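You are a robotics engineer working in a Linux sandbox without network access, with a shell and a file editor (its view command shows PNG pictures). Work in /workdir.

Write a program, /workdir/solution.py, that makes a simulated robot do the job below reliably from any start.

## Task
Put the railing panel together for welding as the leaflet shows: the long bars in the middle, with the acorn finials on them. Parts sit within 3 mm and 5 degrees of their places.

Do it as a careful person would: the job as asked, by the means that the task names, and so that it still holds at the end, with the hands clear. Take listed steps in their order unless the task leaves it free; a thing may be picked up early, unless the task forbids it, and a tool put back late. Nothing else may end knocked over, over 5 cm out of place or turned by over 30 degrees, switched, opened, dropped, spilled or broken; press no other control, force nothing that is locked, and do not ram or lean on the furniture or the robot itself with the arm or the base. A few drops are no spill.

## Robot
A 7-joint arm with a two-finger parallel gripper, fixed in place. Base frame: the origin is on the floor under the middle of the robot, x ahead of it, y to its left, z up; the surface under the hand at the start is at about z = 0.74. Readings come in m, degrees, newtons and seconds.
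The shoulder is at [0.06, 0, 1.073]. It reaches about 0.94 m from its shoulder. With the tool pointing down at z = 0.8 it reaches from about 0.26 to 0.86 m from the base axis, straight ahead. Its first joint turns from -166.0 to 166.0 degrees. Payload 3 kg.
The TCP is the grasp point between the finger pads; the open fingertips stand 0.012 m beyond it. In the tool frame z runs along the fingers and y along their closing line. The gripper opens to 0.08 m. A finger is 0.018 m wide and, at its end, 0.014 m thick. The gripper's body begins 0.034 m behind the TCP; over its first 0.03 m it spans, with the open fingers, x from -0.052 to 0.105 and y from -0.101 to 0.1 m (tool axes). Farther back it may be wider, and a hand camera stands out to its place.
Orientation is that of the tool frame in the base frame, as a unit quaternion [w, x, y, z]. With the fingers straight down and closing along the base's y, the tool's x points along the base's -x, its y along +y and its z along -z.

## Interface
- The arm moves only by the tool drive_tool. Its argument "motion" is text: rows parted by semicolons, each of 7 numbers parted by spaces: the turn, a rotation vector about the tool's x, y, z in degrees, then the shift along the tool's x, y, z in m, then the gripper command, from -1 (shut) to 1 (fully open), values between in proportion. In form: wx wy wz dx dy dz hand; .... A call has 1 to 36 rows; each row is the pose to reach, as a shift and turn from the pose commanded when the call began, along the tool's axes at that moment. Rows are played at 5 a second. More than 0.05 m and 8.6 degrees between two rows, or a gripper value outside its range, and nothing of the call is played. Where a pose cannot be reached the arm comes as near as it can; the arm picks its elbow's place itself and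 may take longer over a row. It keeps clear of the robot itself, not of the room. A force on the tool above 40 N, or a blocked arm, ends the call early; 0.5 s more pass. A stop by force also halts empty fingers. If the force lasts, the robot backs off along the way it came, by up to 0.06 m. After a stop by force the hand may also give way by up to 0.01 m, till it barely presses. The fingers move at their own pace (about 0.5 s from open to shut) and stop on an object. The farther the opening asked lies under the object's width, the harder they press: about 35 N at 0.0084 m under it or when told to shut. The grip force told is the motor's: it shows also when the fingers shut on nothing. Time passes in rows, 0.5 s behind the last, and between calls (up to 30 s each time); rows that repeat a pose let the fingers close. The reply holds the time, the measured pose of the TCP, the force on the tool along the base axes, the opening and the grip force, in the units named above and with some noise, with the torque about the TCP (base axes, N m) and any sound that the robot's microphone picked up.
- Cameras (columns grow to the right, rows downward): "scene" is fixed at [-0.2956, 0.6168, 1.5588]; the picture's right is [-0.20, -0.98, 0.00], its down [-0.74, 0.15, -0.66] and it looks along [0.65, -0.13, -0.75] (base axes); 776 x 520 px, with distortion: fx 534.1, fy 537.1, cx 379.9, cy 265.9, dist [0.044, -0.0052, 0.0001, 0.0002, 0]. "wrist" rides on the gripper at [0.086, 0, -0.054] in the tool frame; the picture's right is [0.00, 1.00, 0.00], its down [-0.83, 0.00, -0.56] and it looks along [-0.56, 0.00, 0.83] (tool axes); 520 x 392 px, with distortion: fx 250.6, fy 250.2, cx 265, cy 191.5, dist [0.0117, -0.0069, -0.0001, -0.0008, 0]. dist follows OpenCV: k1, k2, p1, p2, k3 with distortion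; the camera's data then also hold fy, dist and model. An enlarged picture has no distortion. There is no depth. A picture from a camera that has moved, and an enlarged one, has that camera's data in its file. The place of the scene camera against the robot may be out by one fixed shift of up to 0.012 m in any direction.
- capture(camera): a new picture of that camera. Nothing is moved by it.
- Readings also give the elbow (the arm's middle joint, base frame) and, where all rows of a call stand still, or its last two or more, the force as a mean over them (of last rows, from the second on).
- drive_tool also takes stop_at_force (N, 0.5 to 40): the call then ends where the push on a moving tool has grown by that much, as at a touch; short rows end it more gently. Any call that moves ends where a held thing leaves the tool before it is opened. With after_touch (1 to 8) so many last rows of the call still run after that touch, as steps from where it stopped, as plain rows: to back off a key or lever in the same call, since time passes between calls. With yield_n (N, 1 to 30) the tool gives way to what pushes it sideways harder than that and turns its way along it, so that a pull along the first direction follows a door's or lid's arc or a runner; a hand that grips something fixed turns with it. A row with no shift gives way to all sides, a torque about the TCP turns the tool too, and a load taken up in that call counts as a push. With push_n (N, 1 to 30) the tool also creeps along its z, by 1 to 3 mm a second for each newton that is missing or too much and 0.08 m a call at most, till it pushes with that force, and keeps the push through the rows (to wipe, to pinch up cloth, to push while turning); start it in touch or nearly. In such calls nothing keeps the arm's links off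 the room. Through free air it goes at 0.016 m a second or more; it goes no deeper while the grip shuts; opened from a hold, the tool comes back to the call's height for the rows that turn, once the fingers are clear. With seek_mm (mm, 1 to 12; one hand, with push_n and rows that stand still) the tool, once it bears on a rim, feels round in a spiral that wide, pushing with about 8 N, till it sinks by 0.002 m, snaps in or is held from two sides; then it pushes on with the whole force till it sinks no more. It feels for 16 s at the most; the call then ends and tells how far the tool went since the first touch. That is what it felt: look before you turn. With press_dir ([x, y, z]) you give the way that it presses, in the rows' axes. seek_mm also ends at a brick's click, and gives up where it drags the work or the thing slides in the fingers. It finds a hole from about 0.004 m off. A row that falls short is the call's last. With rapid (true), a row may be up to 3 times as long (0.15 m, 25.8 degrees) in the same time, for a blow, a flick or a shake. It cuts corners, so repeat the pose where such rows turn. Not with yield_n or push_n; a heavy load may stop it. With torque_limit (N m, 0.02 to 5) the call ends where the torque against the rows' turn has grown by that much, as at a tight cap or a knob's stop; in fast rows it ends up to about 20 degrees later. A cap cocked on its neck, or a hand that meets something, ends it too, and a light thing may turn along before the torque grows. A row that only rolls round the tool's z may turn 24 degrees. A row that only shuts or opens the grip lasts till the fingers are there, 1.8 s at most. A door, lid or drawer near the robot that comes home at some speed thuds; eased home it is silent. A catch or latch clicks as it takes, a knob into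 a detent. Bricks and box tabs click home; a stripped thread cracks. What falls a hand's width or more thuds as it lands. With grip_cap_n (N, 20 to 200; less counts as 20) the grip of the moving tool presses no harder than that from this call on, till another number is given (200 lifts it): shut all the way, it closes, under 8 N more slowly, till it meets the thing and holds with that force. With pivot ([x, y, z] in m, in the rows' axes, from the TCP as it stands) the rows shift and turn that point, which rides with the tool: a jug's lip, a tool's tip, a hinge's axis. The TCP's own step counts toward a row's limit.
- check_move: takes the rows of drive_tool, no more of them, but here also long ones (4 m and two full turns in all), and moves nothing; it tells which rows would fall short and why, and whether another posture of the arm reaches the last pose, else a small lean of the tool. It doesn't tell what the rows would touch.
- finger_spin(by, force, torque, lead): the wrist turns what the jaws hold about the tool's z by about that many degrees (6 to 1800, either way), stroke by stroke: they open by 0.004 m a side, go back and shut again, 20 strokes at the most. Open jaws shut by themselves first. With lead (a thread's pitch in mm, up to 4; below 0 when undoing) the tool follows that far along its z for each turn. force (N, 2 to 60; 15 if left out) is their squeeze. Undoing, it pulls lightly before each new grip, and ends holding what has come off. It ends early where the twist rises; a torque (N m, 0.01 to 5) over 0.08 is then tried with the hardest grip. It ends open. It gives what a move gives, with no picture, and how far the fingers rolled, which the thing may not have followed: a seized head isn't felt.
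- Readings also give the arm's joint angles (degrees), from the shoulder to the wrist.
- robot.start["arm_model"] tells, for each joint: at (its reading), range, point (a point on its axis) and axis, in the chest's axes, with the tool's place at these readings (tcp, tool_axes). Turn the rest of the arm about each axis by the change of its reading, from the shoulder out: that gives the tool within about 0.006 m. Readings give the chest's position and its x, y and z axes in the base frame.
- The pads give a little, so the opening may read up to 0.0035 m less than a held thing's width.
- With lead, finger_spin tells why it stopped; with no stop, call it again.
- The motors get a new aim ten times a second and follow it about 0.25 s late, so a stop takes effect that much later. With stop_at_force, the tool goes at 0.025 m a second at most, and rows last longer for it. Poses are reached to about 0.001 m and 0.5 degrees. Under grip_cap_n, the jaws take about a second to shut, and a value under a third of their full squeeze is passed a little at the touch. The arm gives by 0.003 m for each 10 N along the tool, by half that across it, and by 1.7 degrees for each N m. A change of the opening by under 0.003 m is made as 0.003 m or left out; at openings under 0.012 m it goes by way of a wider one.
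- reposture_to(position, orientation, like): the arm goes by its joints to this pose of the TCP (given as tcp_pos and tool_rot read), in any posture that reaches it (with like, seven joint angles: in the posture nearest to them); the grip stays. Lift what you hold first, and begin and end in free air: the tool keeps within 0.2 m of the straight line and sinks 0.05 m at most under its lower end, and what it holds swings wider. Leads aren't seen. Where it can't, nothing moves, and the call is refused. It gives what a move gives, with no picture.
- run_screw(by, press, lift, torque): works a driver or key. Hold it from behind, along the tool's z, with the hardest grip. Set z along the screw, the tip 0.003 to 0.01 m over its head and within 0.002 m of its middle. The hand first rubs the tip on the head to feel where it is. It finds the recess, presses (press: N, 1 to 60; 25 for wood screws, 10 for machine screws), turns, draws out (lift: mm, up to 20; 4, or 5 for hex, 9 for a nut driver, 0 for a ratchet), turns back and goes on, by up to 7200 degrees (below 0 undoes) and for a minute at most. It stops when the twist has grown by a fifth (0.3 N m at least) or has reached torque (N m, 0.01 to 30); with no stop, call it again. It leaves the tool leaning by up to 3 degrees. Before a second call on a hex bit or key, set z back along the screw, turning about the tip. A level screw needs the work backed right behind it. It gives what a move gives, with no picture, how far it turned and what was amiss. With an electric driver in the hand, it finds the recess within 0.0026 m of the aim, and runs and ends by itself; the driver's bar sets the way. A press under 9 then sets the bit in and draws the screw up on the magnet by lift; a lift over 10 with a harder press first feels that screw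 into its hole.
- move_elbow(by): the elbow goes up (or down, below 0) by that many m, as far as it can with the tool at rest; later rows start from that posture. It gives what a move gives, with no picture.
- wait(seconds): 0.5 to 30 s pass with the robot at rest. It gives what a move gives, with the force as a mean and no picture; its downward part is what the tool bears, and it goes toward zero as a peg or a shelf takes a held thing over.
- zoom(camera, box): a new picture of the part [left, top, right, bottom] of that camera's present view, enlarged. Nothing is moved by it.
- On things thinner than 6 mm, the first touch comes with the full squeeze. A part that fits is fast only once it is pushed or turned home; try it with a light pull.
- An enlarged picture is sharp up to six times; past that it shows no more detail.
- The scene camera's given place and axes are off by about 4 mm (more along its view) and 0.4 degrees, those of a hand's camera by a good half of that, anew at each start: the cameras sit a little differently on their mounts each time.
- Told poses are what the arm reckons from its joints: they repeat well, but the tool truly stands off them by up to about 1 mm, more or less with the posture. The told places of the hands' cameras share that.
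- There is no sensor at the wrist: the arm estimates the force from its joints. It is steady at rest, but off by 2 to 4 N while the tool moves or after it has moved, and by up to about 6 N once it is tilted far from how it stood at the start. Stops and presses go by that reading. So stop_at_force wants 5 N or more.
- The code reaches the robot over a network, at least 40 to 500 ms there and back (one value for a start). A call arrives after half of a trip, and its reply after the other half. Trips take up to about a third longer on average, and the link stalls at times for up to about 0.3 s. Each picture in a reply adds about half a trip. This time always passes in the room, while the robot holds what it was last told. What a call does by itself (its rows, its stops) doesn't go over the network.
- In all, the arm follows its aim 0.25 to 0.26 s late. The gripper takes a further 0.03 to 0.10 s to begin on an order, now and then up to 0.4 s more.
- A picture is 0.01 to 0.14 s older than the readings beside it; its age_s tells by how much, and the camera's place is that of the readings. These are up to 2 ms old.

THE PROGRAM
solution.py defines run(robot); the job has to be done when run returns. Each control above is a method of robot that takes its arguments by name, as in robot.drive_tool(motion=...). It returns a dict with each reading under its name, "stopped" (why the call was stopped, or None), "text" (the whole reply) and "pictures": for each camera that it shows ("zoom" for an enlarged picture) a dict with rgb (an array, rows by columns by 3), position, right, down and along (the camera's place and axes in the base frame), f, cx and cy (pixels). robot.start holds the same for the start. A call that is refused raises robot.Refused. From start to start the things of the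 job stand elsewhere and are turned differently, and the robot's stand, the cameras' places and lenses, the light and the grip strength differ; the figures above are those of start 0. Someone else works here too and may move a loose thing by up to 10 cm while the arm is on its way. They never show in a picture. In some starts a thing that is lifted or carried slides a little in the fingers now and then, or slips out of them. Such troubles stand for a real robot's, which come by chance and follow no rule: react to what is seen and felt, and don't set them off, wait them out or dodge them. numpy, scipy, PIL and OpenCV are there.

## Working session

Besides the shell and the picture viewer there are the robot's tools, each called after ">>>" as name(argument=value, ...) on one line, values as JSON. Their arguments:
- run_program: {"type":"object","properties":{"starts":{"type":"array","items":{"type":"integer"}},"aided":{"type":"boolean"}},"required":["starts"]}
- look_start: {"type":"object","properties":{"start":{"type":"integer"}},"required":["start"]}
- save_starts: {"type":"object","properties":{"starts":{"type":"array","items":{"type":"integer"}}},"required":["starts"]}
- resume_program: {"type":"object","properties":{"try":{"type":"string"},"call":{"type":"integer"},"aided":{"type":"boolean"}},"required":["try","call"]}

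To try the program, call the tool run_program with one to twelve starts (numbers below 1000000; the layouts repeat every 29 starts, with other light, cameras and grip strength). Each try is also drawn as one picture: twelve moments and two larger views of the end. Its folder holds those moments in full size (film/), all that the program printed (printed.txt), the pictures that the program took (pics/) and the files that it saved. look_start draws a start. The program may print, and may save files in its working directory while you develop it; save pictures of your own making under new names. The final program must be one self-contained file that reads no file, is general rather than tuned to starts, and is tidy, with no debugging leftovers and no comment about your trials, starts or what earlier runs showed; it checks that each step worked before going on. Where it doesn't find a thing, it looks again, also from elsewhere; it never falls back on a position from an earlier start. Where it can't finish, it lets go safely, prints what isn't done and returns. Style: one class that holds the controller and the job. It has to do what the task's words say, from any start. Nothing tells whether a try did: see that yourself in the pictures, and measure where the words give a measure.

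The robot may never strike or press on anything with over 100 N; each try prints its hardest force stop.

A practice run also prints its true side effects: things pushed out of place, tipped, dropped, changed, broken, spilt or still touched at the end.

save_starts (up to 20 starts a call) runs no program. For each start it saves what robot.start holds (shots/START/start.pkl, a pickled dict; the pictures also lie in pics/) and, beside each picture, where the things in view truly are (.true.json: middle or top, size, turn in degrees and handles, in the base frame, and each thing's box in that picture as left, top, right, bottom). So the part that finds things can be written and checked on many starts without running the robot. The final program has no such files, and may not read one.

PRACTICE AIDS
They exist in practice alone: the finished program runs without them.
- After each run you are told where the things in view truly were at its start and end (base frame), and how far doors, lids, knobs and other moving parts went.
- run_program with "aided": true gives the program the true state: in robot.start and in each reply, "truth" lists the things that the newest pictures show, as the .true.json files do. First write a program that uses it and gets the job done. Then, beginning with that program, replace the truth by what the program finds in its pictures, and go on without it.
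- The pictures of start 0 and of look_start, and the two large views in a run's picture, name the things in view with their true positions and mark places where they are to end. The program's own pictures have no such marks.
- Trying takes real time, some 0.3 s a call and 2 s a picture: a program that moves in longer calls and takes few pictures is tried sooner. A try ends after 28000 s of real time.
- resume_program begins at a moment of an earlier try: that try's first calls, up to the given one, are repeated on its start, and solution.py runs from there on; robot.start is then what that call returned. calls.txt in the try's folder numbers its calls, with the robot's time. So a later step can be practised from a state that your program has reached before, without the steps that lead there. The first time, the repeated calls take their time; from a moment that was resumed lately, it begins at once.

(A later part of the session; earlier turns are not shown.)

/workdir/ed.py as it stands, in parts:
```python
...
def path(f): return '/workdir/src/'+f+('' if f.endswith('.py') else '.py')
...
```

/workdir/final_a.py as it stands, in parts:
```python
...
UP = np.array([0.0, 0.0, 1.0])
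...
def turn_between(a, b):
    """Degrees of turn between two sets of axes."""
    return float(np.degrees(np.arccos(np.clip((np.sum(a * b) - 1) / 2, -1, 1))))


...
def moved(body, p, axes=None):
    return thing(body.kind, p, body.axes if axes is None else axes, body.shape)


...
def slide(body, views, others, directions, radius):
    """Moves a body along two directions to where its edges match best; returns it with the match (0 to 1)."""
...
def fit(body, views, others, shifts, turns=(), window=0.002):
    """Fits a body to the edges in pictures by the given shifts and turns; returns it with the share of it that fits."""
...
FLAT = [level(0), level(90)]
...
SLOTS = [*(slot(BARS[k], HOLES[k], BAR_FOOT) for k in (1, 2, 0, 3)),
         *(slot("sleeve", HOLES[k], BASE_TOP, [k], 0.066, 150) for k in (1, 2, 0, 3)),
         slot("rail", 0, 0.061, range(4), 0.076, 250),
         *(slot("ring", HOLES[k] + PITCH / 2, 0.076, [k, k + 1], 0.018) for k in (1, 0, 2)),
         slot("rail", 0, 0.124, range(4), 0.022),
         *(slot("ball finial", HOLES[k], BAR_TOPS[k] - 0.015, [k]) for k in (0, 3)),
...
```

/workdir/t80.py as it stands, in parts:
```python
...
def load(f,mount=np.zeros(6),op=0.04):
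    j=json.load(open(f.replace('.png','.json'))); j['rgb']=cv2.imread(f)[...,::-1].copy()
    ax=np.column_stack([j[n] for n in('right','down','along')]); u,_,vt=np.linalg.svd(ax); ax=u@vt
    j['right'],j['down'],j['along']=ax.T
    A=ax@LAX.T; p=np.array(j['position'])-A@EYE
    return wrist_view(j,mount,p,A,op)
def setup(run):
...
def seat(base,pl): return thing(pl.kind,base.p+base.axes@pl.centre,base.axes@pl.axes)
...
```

```bash
cd /workdir; nproc; cat > t81.py <<'EOF'
import sys
from t80 import *
from multiprocessing import Pool
def one(run):
    try:
        fs,mount,base,share=setup(run)
        views=[load(f,mount) for f in fs[-2:]]
        panel=[seat(base,pl) for pl in SLOTS]
        b,sh=fit(base,views,panel,[(d,0.001) for d in FLAT]+[(UP,0.0007)],[(UP,0.12)],0.003)
        out=f'{run}: base {np.round((b.p-base.p)@base.axes*1000,1)[:2]} {sh:.2f}'
        for k in [12]+list(range(13,17)):
            cov=[base]+[x for i,x in enumerate(panel) if i!=k]
            g=slide(panel[k],views,cov,FLAT,0.005)[0]
            q,sh=fit(g,views,cov,[(d,0.002) for d in FLAT]+[(UP,0.001)],[(UP,1)] if k<13 else [])
            if sh>0.4: out+=f' | {k} {np.round((q.p-panel[k].p-(b.p-base.p))@base.axes*1000,1)[:2]} {sh:.2f}'
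        return out
    except Exception as e: return f'{run}: {e!r}'
runs=sorted(os.path.basename(r) for p in sys.argv[1:] for r in glob.glob(f'runs/{p}*') if os.path.isdir(r+'/pics'))
with Pool(4) as P:
    for o in P.imap(one,runs): print(o,flush=True)
EOF
OMP_NUM_THREADS=1 python3 t81.py 035 034 030 025
```

```text
2
025_start20: base [ 0.  -0.2] 0.90 | 12 [-0.3 -0.6] 0.80 | 14 [-0.2 -0.4] 0.79 | 15 [-2.   0.2] 0.76 | 16 [-0.  -0.3] 0.83
025_start21: base [-0.4 -0.5] 0.84 | 12 [-1.  -1.1] 0.65 | 14 [-0.5  0.1] 0.60 | 15 [-0.9 -0.4] 0.61 | 16 [-0.6 -0.5] 0.67
025_start22: base [-0.1  0.4] 0.79 | 12 [-1. -1.] 0.85 | 14 [ 0.2 -0. ] 0.83 | 15 [-1.  -0.6] 0.84 | 16 [-0.8 -0.8] 0.88
025_start23: base [ 0.1 -0.1] 0.86 | 12 [-2.8 -0.4] 0.66 | 14 [-1.9  0.4] 0.72 | 15 [-3.1 -0.7] 0.82 | 16 [-3.  -0.5] 0.74
025_start24: base [0.6 0. ] 0.78 | 12 [ 0.2 -0.4] 0.83 | 14 [-0.1  0.4] 0.82 | 15 [-0.6 -0.2] 0.85 | 16 [-0.3  0.2] 0.86
025_start45: base [ 0.5 -0.3] 0.83 | 12 [-1.2  0.2] 0.76 | 14 [ 0.4 -0.2] 0.54 | 15 [-1.7 -0.1] 0.78 | 16 [-0.5 -0.5] 0.66
025_start46: base [0. 0.] 0.00
025_start48: base [ 0.  -0.3] 0.85 | 12 [ 1.  -0.1] 0.77 | 14 [ 0.  -0.5] 0.75 | 15 [-0.2 -0. ] 0.88 | 16 [-0.1 -0.8] 0.87
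030_start118: base [-0.2  0.5] 0.83 | 12 [-0.2  0.2] 0.72 | 14 [ 0.8 -0.7] 0.75 | 15 [0.1 0.1] 0.90 | 16 [ 1.3 -0.3] 0.86
030_start120: base [0.3 0.2] 0.23
030_start127: base [-0.1 -0.3] 0.79 | 12 [-1.   0.2] 0.73 | 14 [-0.8 -0.2] 0.60 | 15 [-1.4 -0.2] 0.72 | 16 [ 0.1 -0. ] 0.65
030_start57: base [0.1 0.1] 0.82
030_start58: base [-0.2  0.2] 0.64 | 12 [-1. -0.] 0.78 | 14 [ 0.2 -0.2] 0.71 | 15 [-1.2 -0.1] 0.74 | 16 [ 0.2 -1.1] 0.84
030_start59: base [0.4 0.7] 0.81 | 12 [0.7 0.9] 0.79 | 14 [1.1 0.8] 0.58 | 15 [0.2 0.4] 0.76 | 16 [0.  0.4] 0.64
030_start61: base [0. 0.] 0.00
030_start63: base [0. 0.] 0.00
030_start68: base [ 0.3 -0.1] 0.84 | 12 [-1.3  0.4] 0.84 | 14 [0.3 0.6] 0.75 | 15 [-0.7 -0.3] 0.73 | 16 [-0.6  0.3] 0.74
030_start71: base [ 0.2 -0.3] 0.86 | 12 [-0.7  0.9] 0.76 | 14 [ 0.6 -0.4] 0.68 | 15 [-1.4 -0.1] 0.77 | 16 [-0.3 -0.3] 0.80
030_start74: base [0.5 0. ] 0.89 | 12 [-0.7  0.4] 0.73 | 14 [0.6 0. ] 0.72 | 15 [-0.2  0.6] 0.86 | 16 [ 0.6 -0.6] 0.81
030_start84: base [0. 0.] 0.00
034_start202: base [0.8 0.1] 0.89 | 12 [0.1 0.1] 0.79 | 14 [-0.2  0.5] 0.77 | 15 [-0.3 -0.5] 0.94 | 16 [ 0.2 -0.7] 0.86
034_start211: base [-0.2  0.2] 0.78 | 12 [-0.2 -0.7] 0.87 | 14 [ 0.5 -0.6] 0.58 | 15 [-0.2  0.3] 0.85 | 16 [ 0.4 -0.3] 0.81
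034_start227: base [0.4 0. ] 0.79 | 12 [-1.3  0.8] 0.71 | 14 [-0.   1.1] 0.61 | 15 [-0.9  0.6] 0.72 | 16 [-0.3  0.3] 0.76
034_start228: base [-0.2  0.4] 0.80 | 12 [-0.6  0.3] 0.83 | 14 [0.2 0.2] 0.79 | 15 [ 0.6 -0.2] 0.83 | 16 [0.8 0.2] 0.82
034_start231: base [0. 0.] 0.00
034_start233: base [-0.3  1. ] 0.73 | 12 [ 0.4 -0.1] 0.58 | 14 [-0.2 -0.3] 0.58 | 15 [-0.5 -0.5] 0.67 | 16 [-0.7 -0.5] 0.60
034_start235: base [0. 0.] 0.00
034_start245: base [0. 0.] 0.00
034_start246: base [0.2 0.5] 0.84 | 12 [-2.1 -0.5] 0.64 | 14 [-0.7 -0.1] 0.73 | 15 [-2.1 -1.1] 0.81 | 16 [-1.7 -0.4] 0.75
034_start259: base [ 0.2 -0.2] 0.84 | 12 [-0.6 -0.3] 0.78 | 14 [-0.   0.8] 0.79 | 15 [-0.2  0.2] 0.84 | 16 [ 0.2 -0.3] 0.84
035_start207: base [ 0.3 -0.4] 0.86 | 12 [ 0.2 -0.2] 0.69 | 14 [-0.2 -0.3] 0.63 | 15 [-0.2  0.3] 0.77 | 16 [ 0.1 -0.1] 0.65
035_start208: base [0.1 0.1] 0.89 | 12 [-0.8 -0.4] 0.86 | 14 [-0.4 -0.3] 0.72 | 15 [-0.6 -0.7] 0.87 | 16 [ 0.5 -0.5] 0.82
035_start209: base [ 0.1 -0.3] 0.84 | 12 [-3.  -1.7] 0.75 | 14 [-2.3 -1. ] 0.64 | 15 [-3.9 -1.4] 0.70 | 16 [-3.6 -1.9] 0.60
035_start210: base [ 0.3 -0.1] 0.85 | 12 [-1.1 -0.5] 0.77 | 14 [0.4 0. ] 0.75 | 15 [-0.6  0.1] 0.88 | 16 [-0.1 -0. ] 0.85
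035_start216: base [ 0.1 -0.3] 0.80 | 12 [0.9 0.6] 0.79 | 14 [0.9 0.1] 0.72 | 15 [-0.6 -0.1] 0.89 | 16 [ 0.2 -0.6] 0.84
035_start218: base [-0.   0.2] 0.84 | 12 [-0.9  0.1] 0.75 | 14 [ 0.7 -0.3] 0.81 | 15 [0.1 0.5] 0.95 | 16 [0.6 0.1] 0.85
035_start221: base [ 0.1 -0.3] 0.86 | 12 [-0.6  0.2] 0.79 | 14 [ 0.1 -0.7] 0.79 | 15 [-0.2 -0.6] 0.91 | 16 [ 0.4 -0.6] 0.84
035_start229: base [-0.2  0.4] 0.80 | 12 [-0.9  0.7] 0.85 | 14 [0.5 0.1] 0.82 | 15 [-0.4 -0.3] 0.88 | 16 [0.3 0.3] 0.86
035_start231: base [ 0.6 -0.4] 0.89 | 12 [-1.  -0.4] 0.76 | 14 [-0.7  0.1] 0.70 | 15 [0.1 0.1] 0.89 | 16 [-0.2  0.2] 0.88
035_start235: base [ 0.  -0.2] 0.89 | 12 [-0.1  0.7] 0.82 | 14 [ 0.3 -0.4] 0.73 | 15 [ 0.7 -0. ] 0.79 | 16 [-0.3 -0.3] 0.80
```

```bash
cd /workdir; cat src/tail.py; cat src/rec.py; cat mk.sh mkfinal.sh tr.sh; ls runs/030_start68; grep -n -i -E "locate|misfit|rail" runs/030_start68/out.txt | head -80
```

```text
def run(robot):
    robot=Recorder(robot)
    import io,contextlib
    buf=io.StringIO();G=globals();t0=time.time()
    np.set_printoptions(precision=1,suppress=True,linewidth=200)
    def desc(b): return '%s %s z%s h%.0f'%(b.kind,np.round(b.p*1e3,1),np.round(b.axes[:,2],2).tolist(),heading_of(b.axes[:,0]))
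    def note(*a): print('[%d %.0fs]'%(len(robot.log)-1,robot.last['time_s']),*a)
    G['note']=note
    def hook(owner,name,before=None,after=None):
        if owner and not hasattr(owner,name): return
        f=getattr(owner,name) if owner else G[name]
        def g(*a,**k):
            old=robot.tag
            if owner and name in TAGS: robot.tag=name
            c=before(*a,**k) if before else None
            try: r=f(*a,**k)
            finally: robot.tag=old
            if after: after(r,c,*a,**k)
            return r
        if owner: setattr(owner,name,g)
        else: G[name]=g
    TAGS=('sweep','calibrate','study','find_bars','pick','line_up','insert','set_down','misfit','clear_hand','push_clear','search_ledges','find_lying','unwind')
    P=PanelBuilder;S=Record(share=None,shares=[],merits=[])
    def keep(r,c,*a,**k): S.share=round(r[1],2);S.shares.append(S.share)
    hook(None,'fit',after=keep)
    hook(None,'identify',after=lambda r,c,*a:S.merits.append(round(r[1],2)))
    hook(P,'search_ledges',before=lambda s,k:S.merits.clear(),after=lambda r,c,s,k:note('ledges',k,[desc(b) for b in s.loose if b.kind==k],len(S.merits),sorted(S.merits)[-4:]))
    for n in ('sweep','find_bars','clear_hand','insert','unwind'): hook(P,n)
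    hook(P,'calibrate',after=lambda r,c,s:note('mount',s.mount*1e3,desc(s.base)))
    def surveyed(r,c,s):
        note('survey', 'cpu %.0f'%time.process_time(),'missing',{k:s.missing(k) for k in HOLDS if s.missing(k)},[b.kind if b.kind!='unknown' else (b.p[:2]*1e3).round().tolist() for b in s.fixtures],desc(s.base))
        print('     ','; '.join('%s%s %.0f %.0f'%(b.kind[:5],'' if (abs(b.axes[2,2])>.9)!=(b.kind=='ring') else '(toppled)',*b.p[:2]*1e3) for b in s.loose))
    hook(P,'survey',after=surveyed)
    hook(P,'study',before=lambda s,p,**k:(S.merits.clear(),list(s.loose+s.fixtures))[1],after=lambda r,c,s,p,**k:note('study',p*1e3,k or '',[desc(b) for b in s.loose+s.fixtures if not any(b is o for o in c)],S.merits))
    hook(P,'install',before=lambda s,p:note('=====',p.kind,round(p.centre[0],3)))
    hook(P,'pick',before=lambda s,m:(S.shares.clear(),note('pick',desc(m.part),'att',attitude(m.pick[1]),'grip',m.grip.p*1e3,'rel',attitude(m.release.axes),m.release.margin,round(m.release.rise,3))),after=lambda r,c,s,m:note('  gripped',s.width,S.shares))
    hook(P,'measure_load',before=lambda s,v:(S.shares.clear(),s.load)[1],after=lambda r,c,s,v:note('  load',(s.load.p-c.p)*1e3,np.degrees(turn_vector(s.load.axes@c.axes.T)),r,max(S.shares)))
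    hook(P,'locate',before=lambda s,*a:(S.shares.clear(),s.base)[1],after=lambda r,c,s,p,v:note('  base',(s.base.p-c.p)*1e3,'%.2f'%wrap(heading_of(s.base.axes[:,0])-heading_of(c.axes[:,0])),'tips',(r.p-s.seat(p).p)*1e3,S.shares))
    hook(P,'line_up',after=lambda r,c,s,p:note('  release',attitude(r.axes),r.margin,round(r.rise,4)))
    hook(P,'feel',after=lambda r,c,s,p,*a:note('  feel',r,(s.p-p)*1e3,robot.last['ft_force']))
    def fitted(r,c,s,p,*a):
        seat=s.seat(p);note('  misfit',p.kind,round(r[0],2),S.shares[-2:],(r[1].p-seat.p)@s.base.axes*1e3,np.degrees(turn_vector(r[1].axes@seat.axes.T))@s.base.axes)
    hook(P,'misfit',after=fitted)
    hook(P,'set_down',before=lambda s,g:note('set down',desc(g.body)))
    def played(r,c,s,*a,**k):
        if not r and 'stop_at_force' not in k: note('  STOP',robot.last['stopped'],robot.last['joint angles'],robot.last['ft_force'])
    hook(P,'play',after=played)
    hook(P,'push_clear',before=lambda s,p:note('push',desc(p)))
    hook(None,'plan_push',after=lambda r,c,*a:note('  plan',r and (r.p*1e3,attitude(r.axes),r.shift*1e3,r.yaw,r.opening,r.squeeze,r.dip)))
    hook(P,'find_lying',before=lambda s,*a:S.shares.clear(),after=lambda r,c,s,k,v:note('lying',k,r and desc(s.loose[-1]),S.shares))
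    hook(P,'withdraw',before=lambda s:note('withdraw',s.joints))
    def looked(r,c,s,*a,**k): robot.log[-1]['world']=dict(mount=s.mount,things=[(b.kind,b.p,b.axes) for b in s.obstacles()],load=s.load and (s.load.kind,s.load.p,s.load.axes),floor=s.floor,white=s.table and s.table.white)
    hook(P,'look',after=looked)
    with contextlib.redirect_stdout(buf):
        try: (G.get('job') or (lambda r:PanelBuilder(r).build()))(robot)
        except Exception: traceback.print_exc(file=buf)
        note('thuds',[(i,l['tag']) for i,l in enumerate(robot.log) if 'thud' in l['reply'].get('text','')])
        note('end real %.0f cpu %.0f'%(time.time()-t0,time.process_time()))
    open('out.txt','w').write(buf.getvalue()); robot.save()
    print('\n'.join(l for l in buf.getvalue().split('\n') if l.startswith(('Setback','Not ')) or 'Error' in l)[-600:])


# ---- development only ----
import pickle, time, traceback
class Recorder:
    def __init__(s, robot):
        s._r = robot; s.start = robot.start; s.Refused = robot.Refused; s.log = []; s.last = robot.start; s.tag = ''; s.truth = {}
        s._keep('start', {}, robot.start)
    def _keep(s, name, k, r):
        pics = {c: {a: b for a, b in p.items() if a != 'rgb'} for c, p in r.get('pictures', {}).items()}
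        for c, p in r.get('pictures', {}).items():
            pics[c]['file'] = 'p%03d_%s.png' % (len(s.log), c)
        if 'tcp_pos' in r: s.last = r
        s.log.append(dict(name=name, args=k, tag=s.tag, pics=pics, reply={a: b for a, b in r.items() if a != 'pictures'},
                          tcp=s.last['tcp_pos'], rot=s.last['tool_rot'], width=s.last['width']))
    def __getattr__(s, name):
        f = getattr(s._r, name)
        def call(**k):
            r = f(**k); s._keep(name, k, r); return r
        return call
    def save(s):
        pickle.dump(s.log, open('log.pkl', 'wb'))
#!/bin/bash
cd /workdir/src; cat geo.py shapes.py body.py vision.py detect.py plan.py main.py rec.py $@ tail.py > ../solution.py; cd ..; python -c "exec(open('solution.py').read())"
#!/bin/bash
cd /workdir/src; cat geo.py shapes.py body.py vision.py detect.py plan.py main.py run.py > ../solution.py; cd ..; python -c "exec(open('solution.py').read())"; python lint.py solution.py
#!/bin/bash
# tr.sh run from to : trace lines between call numbers
awk -v a=${2:-0} -v b=${3:-99999} '{ if (match($0,/^\[[0-9]+/)) n=substr($0,2,RLENGTH-1)+0; if (n>=a && n<=b) print }' runs/$1/out.txt | sed -E 's/ +/ /g; s/\[ /[/g; s/ z\[0.0, 0.0, 1.0\] h0//g' | cut -c1-${W:-230}
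calls.txt
film
film.png
log.pkl
out.txt
pics
printed.txt
solution.py
2:[23 49s] lying rail False [0.36]
11:[55 100s] survey cpu 16 missing {'rail': 2, 'ring': 3} ['leaflet', 'rack'] base [457.3 325.6 739.6] z[0.0, 0.0, 1.0] h47
21:[75 135s]   misfit long bar 0.25 [0.72, 0.72] [-0.6 -0.4  0.2] [-0.6  0.   0. ]
31:[98 176s]   misfit long bar 0.22 [0.62, 0.62] [-0.6  0.   0.2] [-0.7  0.1 -0. ]
40:[118 215s]   misfit short bar 0.41 [0.71, 0.72] [-0.1 -0.5  1.1] [-0.7  0.1 -0. ]
50:[142 262s]   misfit short bar 0.36 [0.66, 0.66] [ 0.2 -0.3  1. ] [-0.5 -0.1  0. ]
59:[166 308s]   misfit sleeve 0.32 [0.63, 0.62] [-0.   1.   0.2] [-0.1  0.1  0. ]
68:[191 363s]   misfit sleeve 0.25 [0.6, 0.59] [-0.6  0.4 -0.2] [ 0.5  0.3 -0. ]
77:[216 410s]   misfit sleeve 0.14 [0.57, 0.58] [ 0.3 -0.  -0.2] [0.5 0.5 0. ]
86:[240 464s]   misfit sleeve 0.36 [0.54, 0.56] [-0.7  0.5  0.7] [0.1 0.1 0. ]
87:[240 464s] ===== rail 0.0
88:Setback: no rail is to be seen.
89:[250 480s] lying rail False [0.46]
94:[270 541s]   misfit rail inf [0.29, 0.32] [ 3.1 -3.  -0.2] [ 0.   0.  -0.4]
95:[270 541s] survey cpu 104 missing {'rail': 2, 'ring': 2} ['leaflet', 'rack', [582.0, 276.0], [540.0, 240.0]] base [457.7 325.3 739.5] z[0.0, 0.0, 1.0] h47
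97:[270 541s] ===== rail 0.0
98:Setback: no rail is to be seen.
99:[280 562s] lying rail rail [629.  305.5 747.3] z[0.0, 0.0, 1.0] h40 [0.82, 0.79, 0.79, 0.23, 0.3]
100:[284 571s] lying rail False [0.83, 0.88, 0.88, 0.24, 0.42, 0.88, 0.81, 0.84, 0.85, 0.84, 0.81, 0.82, 0.85, 0.84, 0.86]
105:[304 637s]   misfit rail inf [0.3, 0.34] [-0.1 -2.7 -0.5] [0.  0.  0.1]
106:[304 637s] survey cpu 136 missing {'rail': 1} ['leaflet', 'rack', 'tray', [885.0, 273.0], [900.0, 309.0]] base [457.3 325.4 739.6] z[0.0, 0.0, 1.0] h47
107:      acorn 240 701; ball  388 602; ball  498 523; ring 495 193; rail 629 306; ring 761 319; ring 458 144; acorn 345 677
108:[304 637s] ===== rail 0.0
109:[304 637s] pick rail [629.  305.5 747.3] z[0.0, 0.0, 1.0] h40 att [220.5  15.   -0. ] grip [-33.   0.  10.] rel [-22.7  15.   -0. ] 0.012 0
112:[312 658s] set down rail [275.9 516.7 747.3] z[0.0, 0.0, 1.0] h157
115:[321 678s] pick rail [275.9 516.7 747.3] z[0.0, 0.0, 1.0] h157 att [-22.7   0.   -0. ] grip [0.  0.  7.2] rel [226.7   0.   -0. ] 0.003 0.071
130:[350 734s]   misfit rail 0.11 [0.88, 0.88] [ 0.1 -0.2  0.3] [ 0.   0.  -0.2]
139:[372 780s]   misfit ring 0.52 [0.7, 0.71] [-1.  -0.3  1.1] [ 0.  -0.   0.6]
148:[394 827s]   misfit ring 0.27 [0.68, 0.69] [-0.7 -0.   0.5] [-0.  -0.  -0.5]
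157:[415 870s]   misfit ring 0.33 [0.65, 0.65] [-0.7 -0.6  0.5] [-0.   0.  -0.5]
158:[415 870s] ===== rail 0.0
159:Setback: no rail is to be seen.
160:[425 887s] lying rail False [0.21]
161:[429 904s]   misfit rail inf [0.25, 0.23] [-0.2  0.  -0.6] [ 0.  0. -0.]
162:[429 904s] survey cpu 163 missing {'rail': 1} ['leaflet', 'tray', 'rack'] base [457.5 325.3 739.6] z[0.0, 0.0, 1.0] h47
164:[429 904s] ===== rail 0.0
165:Setback: no rail is to be seen.
166:[439 921s] lying rail False [0.06]
167:[443 936s]   misfit rail inf [0.23, 0.24] [-1.3 -4.1  0.2] [ 0.   0.  -0.1]
168:[443 936s] survey cpu 167 missing {'rail': 1} ['leaflet', 'tray', 'rack'] base [457.5 325.6 739.8] z[0.0, 0.0, 1.0] h47
170:[443 936s] ===== rail 0.0
171:Setback: no rail is to be seen.
172:[454 954s] lying rail False [0.74]
174:[462 978s]   misfit rail inf [0.24, 0.25] [-1.5 -3.  -0.1] [0.  0.  0.2]
175:[462 978s] survey cpu 173 missing {'rail': 1} ['leaflet', 'tray', 'rack'] base [457.9 324.8 739.5] z[0.0, 0.0, 1.0] h47
177:[462 978s] ===== rail 0.0
178:Setback: no rail is to be seen.
179:[472 1001s] lying rail rail [856.3 207.5 748.9] z[0.06, -0.02, 1.0] h67 [0.0, 0.2, 0.33, 0.21, 0.24, 0.73, 0.73, 0.73, 0.73, 0.7, 0.72, 0.45, 0.74, 0.7, 0.7]
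182:      acorn 240 701; ball  388 602; ball  498 523; rail 856 207; acorn 345 677
183:[476 1015s] ===== rail 0.0
184:[476 1015s] pick rail [856.3 207.5 748.9] z[0.06, -0.02, 1.0] h67 att [246.9 -14.7  -3.6] grip [33.  0. 10.] rel [ 46.7 -15.   -0. ] 0.003 0.016
200:[510 1088s]   misfit rail 0.91 [0.87, 0.86] [-2.6  0.8  0.4] [0.  0.  0.1]
209:[531 1126s]   misfit ball finial 0.56 [0.65, 0.66] [-1.2 -0.9  0.8] [-0.2 -0.2 -0. ]
218:[553 1162s]   misfit ball finial 0.45 [0.64, 0.63] [-0.3 -0.   1.3] [-0.2 -0.2  0. ]
227:[575 1200s]   misfit acorn finial 0.51 [0.71, 0.72] [-0.9  0.2  1.2] [0.1 0.1 0. ]
236:[598 1242s]   misfit acorn finial 0.45 [0.75, 0.75] [-1.   0.2  0.9] [-0.1 -0.2 -0. ]
```

```bash
cd /workdir; for r in 025_start23 034_start246; do echo == $r; awk '/===== rail/{f=1} f' runs/$r/out.txt | grep -v -E "gripped" | sed -E 's/ +/ /g; s/\[ /[/g; s/ z\[0.0, 0.0, 1.0\] h0//g' | cut -c1-170 | head -75; done; sed -n 184,209p runs/030_start68/out.txt | sed -E 's/ +/ /g'| cut -c1-170
```

```text
== 025_start23
[269 523s] ===== rail 0.0
[269 523s] pick rail [508. 115.5 747.6] z[0.0, 0.0, 1.0] h131 att [130.8 0. -0. ] grip [0. 0. 7.2] rel [-49.7 0. -0. ] 0.003 0.071
[275 535s] feel True [0.2 0.3 0.3] [-1.1, -1.4, -1.1]
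[279 541s] load [-0.3 0.2 0.4] [0.1 -0.5 0.1] True 0.7
[279 541s] base [-0.1 -0.2 -0. ] -0.02 tips [0.5 0.5 0. ] [0.8, 0.67, 0.71, 0.65, 0.03]
[281 545s] load [-0. 0.1 0. ] [0.1 0. 0. ] True 0.7
[281 545s] release [130.5 0.5 -0.3] 0.003 0.0707
[283 551s] feel True [0.1 -0.5 -0.4] [-1.2, -0.5, -4.0]
[284 551s] load [0.3 -0.3 0.1] [-0.1 0.2 -0. ] True 0.79
[291 563s] misfit rail 0.33 [0.65, 0.64] [-0.4 -0.8 -0.5] [0. 0. 0.2]
[291 563s] ===== ring 0.0
[291 563s] pick ring [766. -29.5 764.1] z[-0.82, 0.57, 0.0] h145 att [234.9 -0. -0. ] grip [-13. 26.5 0. ] rel [-49.7 -10. 0. ] 0.0015 0.013
[297 575s] feel True [0. 0.4 0.1] [-0.2, -0.8, -0.3]
[304 587s] load [0.2 -0.2 -0.1] [0.1 -0. -0. ] True 0.9
[304 587s] base [0.1 0. -0.3] 0.01 tips [0. 0. 0.] [0.73, 0.61, 0.0]
[304 587s] release [-49.7 -10. -0.1] 0.0015 0.013
[306 594s] feel True [-0. 0.1 0.2] [0.4, -0.4, -1.4]
[313 606s] misfit ring 0.28 [0.68, 0.69] [-0.3 0.6 0.5] [-0. 0. 0.3]
[313 606s] ===== ring -0.066
[313 606s] pick ring [807.5 218.5 764.1] z[0.99, 0.11, 0.0] h6 att [-83.8 0. 0. ] grip [13. 21. 0.] rel [130.3 15. -0. ] 0.003 0.006
[319 616s] feel True [-0.1 0.1 0.4] [-1.0, -1.7, -2.2]
[325 627s] load [0.5 -0.1 0.4] [0. 0.2 -0. ] True 0.85
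[325 627s] base [0. -0. -0.] 0.03 tips [0. 0. 0.] [0.72, 0.0, 0.69]
[325 627s] release [130.3 14.8 -0. ] 0.003 0.0052
[327 635s] feel True [0.1 0.1 -0.6] [-0.5, -2.1, -2.3]
[334 647s] misfit ring 0.64 [0.62, 0.62] [-1.6 -0.2 -1.1] [-0. 0. 0.1]
[334 647s] ===== ring 0.066
[334 647s] pick ring [849.5 51.3 764.1] z[0.27, 0.96, 0.0] h74 att [164.4 -5. -0. ] grip [13. 21. 0.] rel [-49.6 15. 0. ] 0.003 0.006
[340 657s] feel True [0.1 -0.2 0.3] [-0.5, -0.9, -0.5]
[346 668s] load [-0.6 -0. 0.4] [-0.2 0.4 0. ] True 0.86
[346 668s] base [-0. -0.1 0.3] -0.02 tips [0. 0. 0.] [0.74, 0.65, 0.0]
[346 668s] release [-49.6 14.6 0.2] 0.003 0.0056
[348 676s] feel True [0.4 0.6 -0.2] [0.1, -1.8, -1.5]
[355 688s] misfit ring 0.21 [0.63, 0.64] [-0.4 -0.3 0.4] [-0. -0. 0.7]
[355 688s] ===== rail 0.0
[355 688s] pick rail [679.8 216.4 747.6] z[0.0, 0.0, 1.0] h42 att [222.2 0. -0. ] grip [-33. 0. 7.2] rel [-49.7 0. -0. ] 0.0015 0.017
[361 698s] feel True [0.2 0. 0.3] [1.1, -1.9, 0.1]
[366 707s] load [0. -0. 0.1] [0.2 -0.2 -0. ] True 0.77
[366 707s] base [0. 0. 0.] 0.00 tips [-0.7 0.1 0. ] [0.08, 0.0, 0.65, 0.7, 0.7]
[368 710s] load [-0.1 -0.3 0.1] [-0.1 -0.2 0.1] True 0.76
[368 710s] release [-49.6 0.4 -0.1] 0.006 0.0214
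[370 715s] feel True [-0.3 -0.2 -0.7] [0.7, -1.8, -3.2]
[371 715s] load [-0.6 0.5 0.4] [0.1 0.1 0. ] True 0.78
[378 728s] misfit rail 0.73 [0.8, 0.8] [-2.2 -0.3 0.2] [0. 0. -0.]
[378 728s] ===== ball finial -0.099
[378 728s] pick ball finial [103.3 649. 763.5] att [0. 0. -0.] grip [-0. -0. -5.5] rel [145.3 0. -0. ] 0.012 0
[385 742s] feel True [-0.3 -0.1 0.2] [-0.7, -0.8, 0.3]
[392 755s] load [-0.3 -0.2 0.7] [-0.4 0.5 -0. ] True 0.64
[392 755s] base [-0.1 0.7 -0.3] -0.01 tips [0.7 -1.5 0. ] [0.81, 0.73]
[392 755s] release [-4.7 -0.5 0.4] 0.012 0
[394 760s] feel True [0.3 0.5 2.4] [-1.1, -1.2, 2.9]
[401 773s] misfit ball finial 1.12 [0.5, 0.75] [-2.9 -1.4 1. ] [0.1 -0.6 -0. ]
[401 773s] pick ball finial [551.7 275.4 909.1] z[0.01, -0.01, 1.0] h130 att [-49.7 -0.6 -0.1] grip [-0. -0. -5.5] rel [145.3 0. -0. ] 0.012 0
[407 785s] feel True [0. 0.1 0.1] [-0.6, -2.9, -1.0]
[412 789s] load [-0.4 0.2 0.6] [0.1 0. -0. ] True 0.73
[412 789s] base [0.4 -0.2 0.1] -0.01 tips [1.3 -0.5 0. ] [0.73, 0.67]
[412 789s] release [-49.7 -0. -0.1] 0.012 0
[414 794s] feel True [0.3 0.3 2.4] [-0.8, -0.8, 2.8]
[421 805s] misfit ball finial 1.09 [0.47, 0.62] [-2.4 -2.1 0.9] [0.4 -0.3 0. ]
[421 805s] pick ball finial [552.2 275.9 909.1] z[0.01, 0.0, 1.0] h130 att [175.3 0.5 0.1] grip [-0. -0. -5.5] rel [145.3 0. -0. ] 0.012 0
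[427 816s] feel True [-0. -0.3 -0.4] [-0.3, -2.2, -0.1]
[432 820s] load [-1.5 -0.2 0.1] [-0.8 0.4 0. ] True 0.7
[432 820s] base [-0.2 -0.3 0.3] 0.01 tips [3.6 -0.3 0. ] [0.8, 0.7]
[432 820s] release [175.3 -0.4 0.8] 0.012 0
[434 824s] feel True [0.5 0.6 2.3] [-0.5, -2.3, 4.2]
[441 835s] misfit ball finial 1.02 [0.34, 0.73] [-1.6 -2.5 0.7] [0.5 -0.6 -0. ]
The ball finial sits a little off its place.
[441 835s] ===== ball finial 0.099
[441 835s] pick ball finial [626.6 371.4 763.5] att [225. 15. -0.] grip [-0. -0. -5.5] rel [250.3 15. -0. ] 0.012 0
[447 846s] feel True [0.7 0.5 -0.1] [-0.9, -1.8, 0.1]
[454 855s] load [-0.4 0.3 0.8] [-0.1 -0. -0. ] True 0.81
[454 855s] base [-0.2 -0. 0.1] -0.00 tips [1.4 -0.6 0. ] [0.78, 0.77]
[454 855s] release [250.3 15. 0. ] 0.012 0
[456 860s] feel True [-0. 0.2 1.6] [-1.0, -2.6, 2.2]
[463 869s] misfit ball finial 0.78 [0.64, 0.63] [-1.9 0.1 1.3] [-0. -0.5 -0. ]
== 034_start246
[427 1045s] ===== rail 0.0
[427 1045s] pick rail [682.6 -239.7 747. ] z[0.0, 0.0, 1.0] h87 att [266.6 0. -0. ] grip [0. 0. 7.2] rel [214.3 0. -0. ] 0.003 0.071
[433 1060s] feel True [0.9 0.5 0.4] [1.7, 0.9, -1.0]
[437 1067s] load [-1.7 0.5 2.2] [0.1 -1.5 -0.1] True 0.75
[437 1067s] base [0.2 0. 0.6] -0.00 tips [-0.5 0.9 0. ] [0.84, 0.26, 0.69, 0.69, 0.72]
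[440 1073s] load [-0.2 -0.1 -0.1] [0. -0.2 0.1] True 0.73
[440 1073s] release [214.3 1.7 -0.2] 0.003 0.0699
[442 1080s] feel True [0.8 -0.2 0.7] [1.6, 0.0, -0.1]
[443 1080s] load [0.2 0.2 -1.3] [0.2 -0.9 -0.1] True 0.77
[450 1094s] misfit rail 0.49 [0.83, 0.83] [-1.3 0.6 -0.2] [0. 0. -0.4]
[450 1094s] ===== ring 0.0
[450 1094s] pick ring [435.4 -515.8 763.5] z[-0.69, 0.72, 0.0] h134 att [223.7 -0. -0. ] grip [-13. 26.5 0. ] rel [214.3 -10. 0. ] 0.0015 0.013
[456 1109s] feel True [-0.4 0.6 -0.4] [1.9, 0.7, -0.9]
[463 1120s] load [0.8 -0. -0.6] [0.4 0.3 -0. ] True 0.85
[463 1120s] base [0. 0.1 -0.4] -0.01 tips [0. 0. 0.] [0.63, 0.57, 0.0]
[463 1120s] release [214.3 -10.3 -0.4] 0.0015 0.0137
[465 1129s] feel True [0.7 0.3 0.7] [0.8, -0.7, -1.0]
[472 1143s] misfit ring 0.43 [0.58, 0.58] [-1.2 0.4 -0.1] [-0. -0. 0.5]
[472 1143s] ===== ring -0.066
[472 1143s] pick ring [585.5 -508.2 763.5] z[-0.18, 0.98, 0.0] h100 att [190.2 -0. -0. ] grip [13. 21. 0.] rel [214.3 -60. 0. ] 0.0015 0.001
[478 1157s] feel True [-0.4 0.1 -0.2] [2.7, 0.2, -0.4]
[484 1168s] base [-0.3 0. 0.2] 0.00 tips [0. 0. 0.] [0.7, 0.65, 0.0]
[487 1174s] load [-1. 0.2 4.5] [0.1 -0. -0. ] True 0.72
[487 1174s] release [214.4 -60. -0.1] 0.003 0
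[489 1183s] feel False [1.1 0.6 2.7] [5.5, 3.4, 0.4]
[496 1198s] misfit ring 0.09 [0.67, 0.67] [-0.1 0. -0.1] [0. -0. -0.4]
[496 1198s] ===== ring 0.066
[496 1198s] pick ring [313.7 -391.5 763.5] z[0.86, 0.5, 0.0] h30 att [120.3 10. -0. ] grip [13. 21. 0.] rel [214.3 15. 0. ] 0.003 0.006
[503 1214s] feel True [0.4 0.2 0.1] [2.7, -0.8, -1.2]
[509 1225s] load [-2.1 0.2 1.7] [0.2 -0.4 0. ] True 0.78
[509 1225s] base [-0.1 0.2 0.2] -0.01 tips [0. 0. 0.] [0.65, 0.67, 0.0]
[509 1225s] release [214.2 15.4 -0.1] 0.003 0.0042
[511 1234s] feel True [0. -0.4 -0.5] [0.0, 0.8, 0.5]
[518 1248s] misfit ring 3.36 [0.15, 0.6] [-2. -9.9 -0.4] [0. 0. -4.2]
[518 1248s] pick ring [499.8 -113.7 839.1] z[0.5, -0.87, 0.0] h30 att [210.1 15. 0. ] grip [13. 30. 0.] rel [214.3 15. 0. ] 0.003 0.002
[524 1265s] feel True [-0.5 -0.2 -0. ] [1.1, 1.6, -0.6]
[529 1271s] load [-1.3 0.2 0.9] [0.2 0.1 0. ] True 0.94
[529 1271s] base [0.2 0.3 -0.3] 0.01 tips [0. 0. 0.] [0.68, 0.61, 0.0]
[529 1271s] release [214.2 14.9 -0.2] 0.003 0
[531 1280s] feel False [0.4 0.2 0.7] [1.4, -0.2, 0.8]
[538 1293s] misfit ring 0.59 [0.64, 0.64] [-1.7 -0.2 0.3] [-0. -0. -0.1]
[538 1293s] ===== rail 0.0
[538 1293s] pick rail [414.7 -313. 747. ] z[0.0, 0.0, 1.0] h175 att [175.2 15. -0. ] grip [-33. 0. 10.] rel [214.3 15. -0. ] 0.003 0.016
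[544 1308s] feel True [0.5 0.1 0.1] [0.3, -0.1, -2.5]
[548 1315s] load [-1.8 -0.1 2.1] [0.2 -2.9 -0. ] True 0.77
[548 1315s] base [0.1 -0.2 0.3] -0.00 tips [-1.2 -0.1 0. ] [0.79, 0.8, 0.66, 0.65, 0.72]
[551 1321s] load [-0.2 0.4 0.4] [0.2 -0.4 -0.1] True 0.72
[551 1321s] release [214.1 18.3 -0.3] 0.006 0.0184
[553 1327s] feel True [0.6 -0.2 0.2] [2.9, 1.5, -4.8]
[554 1327s] load [-3.4 -0.1 -0.8] [-0. 1.5 0. ] True 0.78
[561 1341s] misfit rail 0.92 [0.84, 0.84] [-2.7 -0.5 0.2] [0. 0. 0.]
[561 1341s] ===== ball finial -0.099
[561 1341s] pick ball finial [639.4 -64. 763. ] att [150. 0. -0.] grip [-0. -0. -2.5] rel [169.3 0. -0. ] 0.012 0
[567 1357s] feel True [0.2 0.2 -0.2] [0.9, 1.9, -2.1]
[574 1368s] load [-0.6 0.3 0.3] [0.3 0.5 -0. ] True 0.69
[574 1368s] base [-0.3 -0.6 -0.2] 0.03 tips [-0.6 -1. 0. ] [0.76, 0.61]
[574 1368s] release [169.3 -0.5 -0.3] 0.012 0
[576 1375s] feel False [0.5 -0.4 2.2] [1.6, 0.7, 1.1]
[583 1386s] misfit ball finial 0.39 [0.83, 0.84] [-1. 0.1 0.6] [-0.2 -0.8 0. ]
[583 1386s] ===== ball finial 0.099
[583 1386s] pick ball finial [554.7 151.9 763. ] att [135. 0. -0.] grip [-0. -0. -5.5] rel [169.3 0. -0. ] 0.012 0
[589 1402s] feel True [0. 0.4 0.2] [1.3, 0.5, -1.1]
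[596 1412s] load [-0.6 0.7 0.7] [-0. -0. 0.] True 0.73
[596 1412s] base [-0.5 0.5 0.1] -0.01 tips [-0.1 -1.1 0. ] [0.74, 0.65]
[596 1412s] release [169.3 0. 0. ] 0.012 0
[598 1418s] feel True [0.8 0.4 2. ] [1.5, 0.2, 2.4]
[605 1432s] misfit ball finial 0.39 [0.69, 0.7] [-1.1 -0.2 0.3] [-0.1 -0.4 -0. ]
[605 1432s] ===== acorn finial -0.033
[605 1432s] pick acorn finial [632.9 16.2 764. ] att [120. 0. -0.] grip [-0. -0. -6.5] rel [94.3 0. -0. ] 0.012 0
[612 1449s] feel True [-0.1 0.4 0.2] [1.1, 1.2, -2.0]
[618 1459s] load [-1.2 0.4 0.6] [0.1 -1.3 -0. ] True 0.73
[618 1459s] base [0.4 -0.5 -0.1] -0.00 tips [-0.9 -2.2 0. ] [0.82, 0.65]
[618 1459s] release [124.3 1.3 -0.1] 0.012 0
[620 1465s] feel True [0.5 -0.2 2. ] [1.2, 0.0, 3.3]
[628 1483s] misfit acorn finial 0.7 [0.83, 0.84] [-1.7 -0.4 1.1] [0.2 -0.6 0. ]
[476 1015s] pick rail [856.3 207.5 748.9] z[0.06, -0.02, 1.0] h67 att [246.9 -14.7 -3.6] grip [33. 0. 10.] rel [ 46.7 -15. -0. ] 0.003 0.016
[482 1033s] feel True [0.1 0.9 0. ] [0.1, -1.5, 1.8]
[484 1037s] gripped 0.0299 [0.71, 0.71, 0.72, 0.72]
[486 1044s] load [0.6 0.4 3.3] [-0. 3.8 -0.2] True 0.78
[486 1044s] base [0. 0. 0.] 0.00 tips [-2.1 -1.4 0. ] [0.0, 0.89, 0.9, 0.69, 0.0]
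[489 1051s] load [ 0. -0.2 0.1] [ 0.2 0.1 -0.1] True 0.84
[492 1054s] load [0.2 0.1 0.1] [0.2 0.1 0. ] True 0.84
[492 1054s] release [ 46.6 -19. -0.5] 0.006 0.0182
[494 1059s] feel True [ 0.4 -0. -0.1] [-0.5, -1.5, -1.8]
[495 1059s] load [ 0.9 -0. 2.1] [-0.3 2.7 -0. ] True 0.76
[498 1066s] load [ 0.1 -0.1 0.4] [-0.1 0. 0.1] True 0.77
[498 1066s] base [0. 0. 0.] 0.00 tips [-1.7 -0. 0. ] [0.0, 0.85, 0.7, 0.75, 0.0]
[500 1070s] load [-0.1 -0.4 -0.6] [-0. -0.2 0.1] True 0.8
[500 1070s] release [ 46.6 -21.5 -0. ] 0.006 0.0169
[502 1075s] feel True [ 0. -0.2 -0.3] [-1.2, -1.1, -1.5]
[503 1075s] load [-0.8 0.4 0.4] [-0.2 -0.1 -0. ] True 0.8
[510 1088s] misfit rail 0.91 [0.87, 0.86] [-2.6 0.8 0.4] [0. 0. 0.1]
[510 1088s] ===== ball finial -0.099
[510 1088s] pick ball finial [498.3 522.6 763.3] z[0.0, 0.0, 1.0] h0 att [240. 0. -0.] grip [-0. -0. -5.5] rel [181.7 0. -0. ] 0.012 0
[516 1101s] feel True [0.1 0.2 0.4] [-0.9, -0.3, 2.0]
[518 1104s] gripped 0.0235 [0.84, 0.84, 0.89, 0.89]
[522 1110s] load [0. 0.4 0.7] [ 0.2 -0.4 -0. ] True 0.76
[522 1110s] base [-1.9 0.3 0.3] 0.01 tips [-0.6 -0.9 0. ] [0.67, 0.64]
[522 1110s] release [241.8 0.4 -0.2] 0.012 0
[524 1114s] feel True [0.9 0.8 1.9] [0.4, -1.0, 6.4]
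[531 1126s] misfit ball finial 0.56 [0.65, 0.66] [-1.2 -0.9 0.8] [-0.2 -0.2 -0. ]
```

```bash
cd /workdir; cat src/body.py; cat > t82.py <<'EOF'
from t80 import *
run='035_start209'
fs,mount,base,share=setup(run)
cur=base
for ids,n in (('561',12),('586,587',13),('632,633',14),('655,656',15),('679,680',16)):
    views=[load(f'runs/{run}/pics/{i}_zoom.png',mount,0.026) for i in ids.split(',')]
    panel=[seat(cur,pl) for pl in SLOTS[:n]]
    b,sh=fit(moved(cur,np.append(cur.p[:2],base.p[2])),views,panel,[(d,0.001) for d in FLAT]+[(UP,0.0007)],[(UP,0.12)],0.005)
    print(ids,np.round((b.p-base.p)@base.axes*1000,1),round(sh,2))
    if sh>0.5: cur=b
EOF
python3 t82.py; sed -n 215,345p src/plan.py | grep -n "def " 
```

```text
# The room that the hand and the arm take

def ranges(*rows):
    """Boxes as (box, low or high, axis) in m, from rows of x, y and z ranges in mm."""
    return np.array(rows, float).reshape(-1, 3, 2).transpose(0, 2, 1) / 1000


FINGER = ranges((-9, 9, 0, 14, -9, 12), (-9.5, 9.5, 6, 23, -20, -7), (-10.5, 10.5, 12, 29, -36, -17))
PALM = ranges((-20, 20, -101, 101, -52, -34), (-24, 24, -102, 102, -75, -52), (-32, 32, -104, 104, -125, -75),
             (-52, -28, -17, 17, -86, -44.5), (68, 105, -15, 15, -80, -47), (80, 98, -15, 15, -47, -38),
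             (30, 75, -6, 6, -110, -72), (-46, 46, -90, 46, -160, -105))
WRIST = ranges((-50, 135, -50, 56, -82, 52))
LOWER_ARM = ranges((-55, 55, 30, 130, -170, 52), (-58, 58, -58, 100, -400, -170))
CORNERS = np.array(list(itertools.product((0, 1), repeat=3)))


def finger_boxes(narrowest, widest, margin=0.0):
    """The room, in tool axes, that the fingers take between two openings, with a margin on their outer faces."""
    right = FINGER + [[-margin, narrowest / 2, -margin], [margin, widest / 2 + margin, min(margin, 0.004)]]
    left = right.copy()
    left[:, :, 1] = -right[:, ::-1, 1]
    return np.vstack([left, right])


def grown(boxes, margin):
    return boxes + [[-margin], [margin]]


def arm_frames(p, axes, margin):
    """The wrist and the forearm as (origin, axes, boxes)."""
    arm = posture(p, axes)
    wrist = np.column_stack([arm.offset, arm.left, axes[:, 2]])
    forearm = np.column_stack([np.cross(arm.left, arm.forearm), arm.left, arm.forearm])
    return [(arm.wrist, wrist, grown(WRIST, margin)), (arm.wrist, forearm, grown(LOWER_ARM, margin))]


def headroom(frames, points):
    """How far frames of (origin, axes, boxes) can sink till they meet one of the points; below 0 if they must rise."""
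    room = np.inf
    for origin, axes, boxes in frames:
        corners = origin + boxes[:, CORNERS, range(3)].reshape(-1, 3) @ axes.T
        under = points[((points > corners.min(axis=0)) & (points < corners.max(axis=0)))[:, :2].all(axis=1)]
        rise = np.where(np.abs(axes[2]) < 1e-9, 1e-9, axes[2])
        faces, local = np.sort(boxes / rise, axis=1)[..., None], (axes / rise).T @ (under - origin).T
        enter, leave = (faces[:, 0] - local).max(axis=1), (faces[:, 1] - local).min(axis=1)
        room = min(room, enter[enter <= leave].min(initial=np.inf))
    return room


def lowest(p, axes, boxes):
    return p[2] + (boxes[:, CORNERS, range(3)] @ axes[2]).min()
561 [-0.5 -0.7 -0. ] 0.62
586,587 [-0.7 -0.6 -0.3] 0.71
632,633 [-0.9  0.1 -0.4] 0.82
655,656 [-1.2 -0.2 -0.1] 0.64
679,680 [-1.1 -0.6  0. ] 0.75
9:def is_long(body):
13:def centre_line(body):
17:def comfort(body, points, base, table):
28:def slid(part, p, axes, shift, yaw):
34:def slides(part, others, base, table):
57:def touch(p, axes, opening, squeeze=None, run_up=0.0, dip=0.0, worth=0.0):
63:def fingertips(axes, opening):
68:def shoves(part, own, way, base, floor):
84:def hooks(part):
96:def drags(part, own):
109:def plan_push(part, others, base, table):
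121:    def judge(push, _):
```

```bash
cd /workdir; cat > t83.py <<'EOF'
from t80 import *
run='035_start209'
fs,mount,base,share=setup(run)
base=moved(base,base.p+base.axes@[-0.0007,-0.0006,0])
for ids,n in (('572,574',12),('594,596',13),('641,643',14),('663,665',15),('687,689',16)):
    views=[load(f'runs/{run}/pics/{i}_zoom.png',mount,0.04) for i in ids.split(',')]
    place=SLOTS[n]; st=seat(base,place)
    covers=[base]+[seat(base,pl) for pl in SLOTS[:n]]
    turns = [(UP, 5)] if place.kind in ("ring", "rail") else [(d, 1) for d in FLAT]
    shifts = [(d, 0.002) for d in FLAT] + [(UP, 0.001)]
    for g in (st,slide(st,views,covers,FLAT,0.003)[0],slide(st,views,covers,FLAT,0.006)[0]):
        q,sh=fit(g,views,covers,shifts,turns)
        print(ids,np.round((q.p-st.p)@base.axes*1000,1),round(sh,2),round(turn_between(q.axes,st.axes),1))
EOF
python3 t83.py; grep -h -E "misfit (ball|acorn)" runs/03[04]*/out.txt | awk '{print $6}' | sort -n | tail -12 | tr '\n' ' '; grep -h -B1 -A0 -E "===== ball finial -" runs/0{25,30,34}*/out.txt | grep misfit | sed -E 's/ +/ /g'
```

```text
572,574 [-2.5 -1.4  0.3] 0.85 0.0
572,574 [-2.6 -1.4  0.3] 0.85 0.0
572,574 [-2.6 -1.4  0.3] 0.85 0.0
594,596 [-0.7  0.3 -0.2] 0.18 0.3
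594,596 [-4.3 -2.4  0.3] 0.75 1.2
594,596 [-4.3 -2.4  0.3] 0.74 1.2
641,643 [-2.1 -0.6  0.5] 0.64 0.3
641,643 [-2.1 -0.6  0.5] 0.66 0.3
641,643 [-2.1 -0.6  0.5] 0.66 0.3
663,665 [-1.4 -0.6  1. ] 0.34 2.9
663,665 [-2.9 -1.2  0.9] 0.83 1.0
663,665 [-2.9 -1.2  0.9] 0.83 1.0
687,689 [-0.9 -0.6  1.1] 0.32 2.9
687,689 [-2.6 -1.4  1.1] 0.71 0.9
687,689 [-2.6 -1.4  1.1] 0.71 0.9
0.52 0.54 0.55 0.56 0.56 0.61 0.63 0.66 0.7 0.7 0.73 0.78 [413 815s] misfit rail 0.41 [0.91, 0.91] [-0.9 -0.7 0.3] [0. 0. 0.2]
[418 789s] misfit rail 0.73 [0.87, 0.87] [-1.6 -1.5 0.2] [0. 0. 0.4]
[465 827s] misfit rail 0.5 [0.88, 0.89] [-0.4 -1.2 0.8] [0. 0. 0.]
[378 728s] misfit rail 0.73 [0.8, 0.8] [-2.2 -0.3 0.2] [ 0. 0. -0.]
[386 694s] misfit rail 0.39 [0.91, 0.91] [1.1 0.3 0.3] [ 0. 0. -0.1]
[393 799s] misfit rail 0.09 [0.83, 0.83] [-0. 0.1 0.2] [ 0. 0. -0.3]
[551 1255s] misfit rail 0.25 [0.85, 0.85] [0.6 0.3 0.3] [0. 0. 0.1]
[433 926s] misfit rail 0.36 [0.93, 0.93] [0.3 1. 0.2] [0. 0. 0.1]
[446 926s] misfit rail 0.23 [0.91, 0.91] [-0.6 -0.3 0.1] [0. 0. 0.]
[368 822s] misfit rail 0.54 [0.83, 0.82] [-1.6 -0.1 0. ] [0. 0. 0.2]
[394 812s] misfit rail 0.57 [0.8, 0.8] [ 1.1 1.3 -0.2] [ 0. 0. -0.1]
[510 1088s] misfit rail 0.91 [0.87, 0.86] [-2.6 0.8 0.4] [0. 0. 0.1]
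[377 770s] misfit rail 0.43 [0.82, 0.81] [0. 1.2 0.4] [ 0. 0. -0.]
[455 997s] misfit rail 0.32 [0.85, 0.86] [-0.1 1. -0.1] [ 0. 0. -0.1]
[436 977s] misfit rail 0.17 [0.89, 0.89] [0.4 0.2 0.3] [0. 0. 0.]
[502 1113s] misfit rail 0.18 [0.84, 0.84] [ 0.1 -0.5 0.3] [0. 0. 0.1]
[376 841s] misfit rail 0.45 [0.89, 0.89] [-0.1 1.3 -0.1] [0. 0. 0.]
[374 800s] misfit rail 0.13 [0.83, 0.83] [-0. 0.4 -0.2] [0. 0. 0.2]
[439 946s] misfit rail 0.29 [0.78, 0.78] [ 0.5 -0.3 0.6] [ 0. 0. -0.1]
[561 1341s] misfit rail 0.92 [0.84, 0.84] [-2.7 -0.5 0.2] [0. 0. 0.]
[415 919s] misfit rail 0.09 [0.85, 0.85] [ 0. -0.2 0.2] [0. 0. 0.]
```

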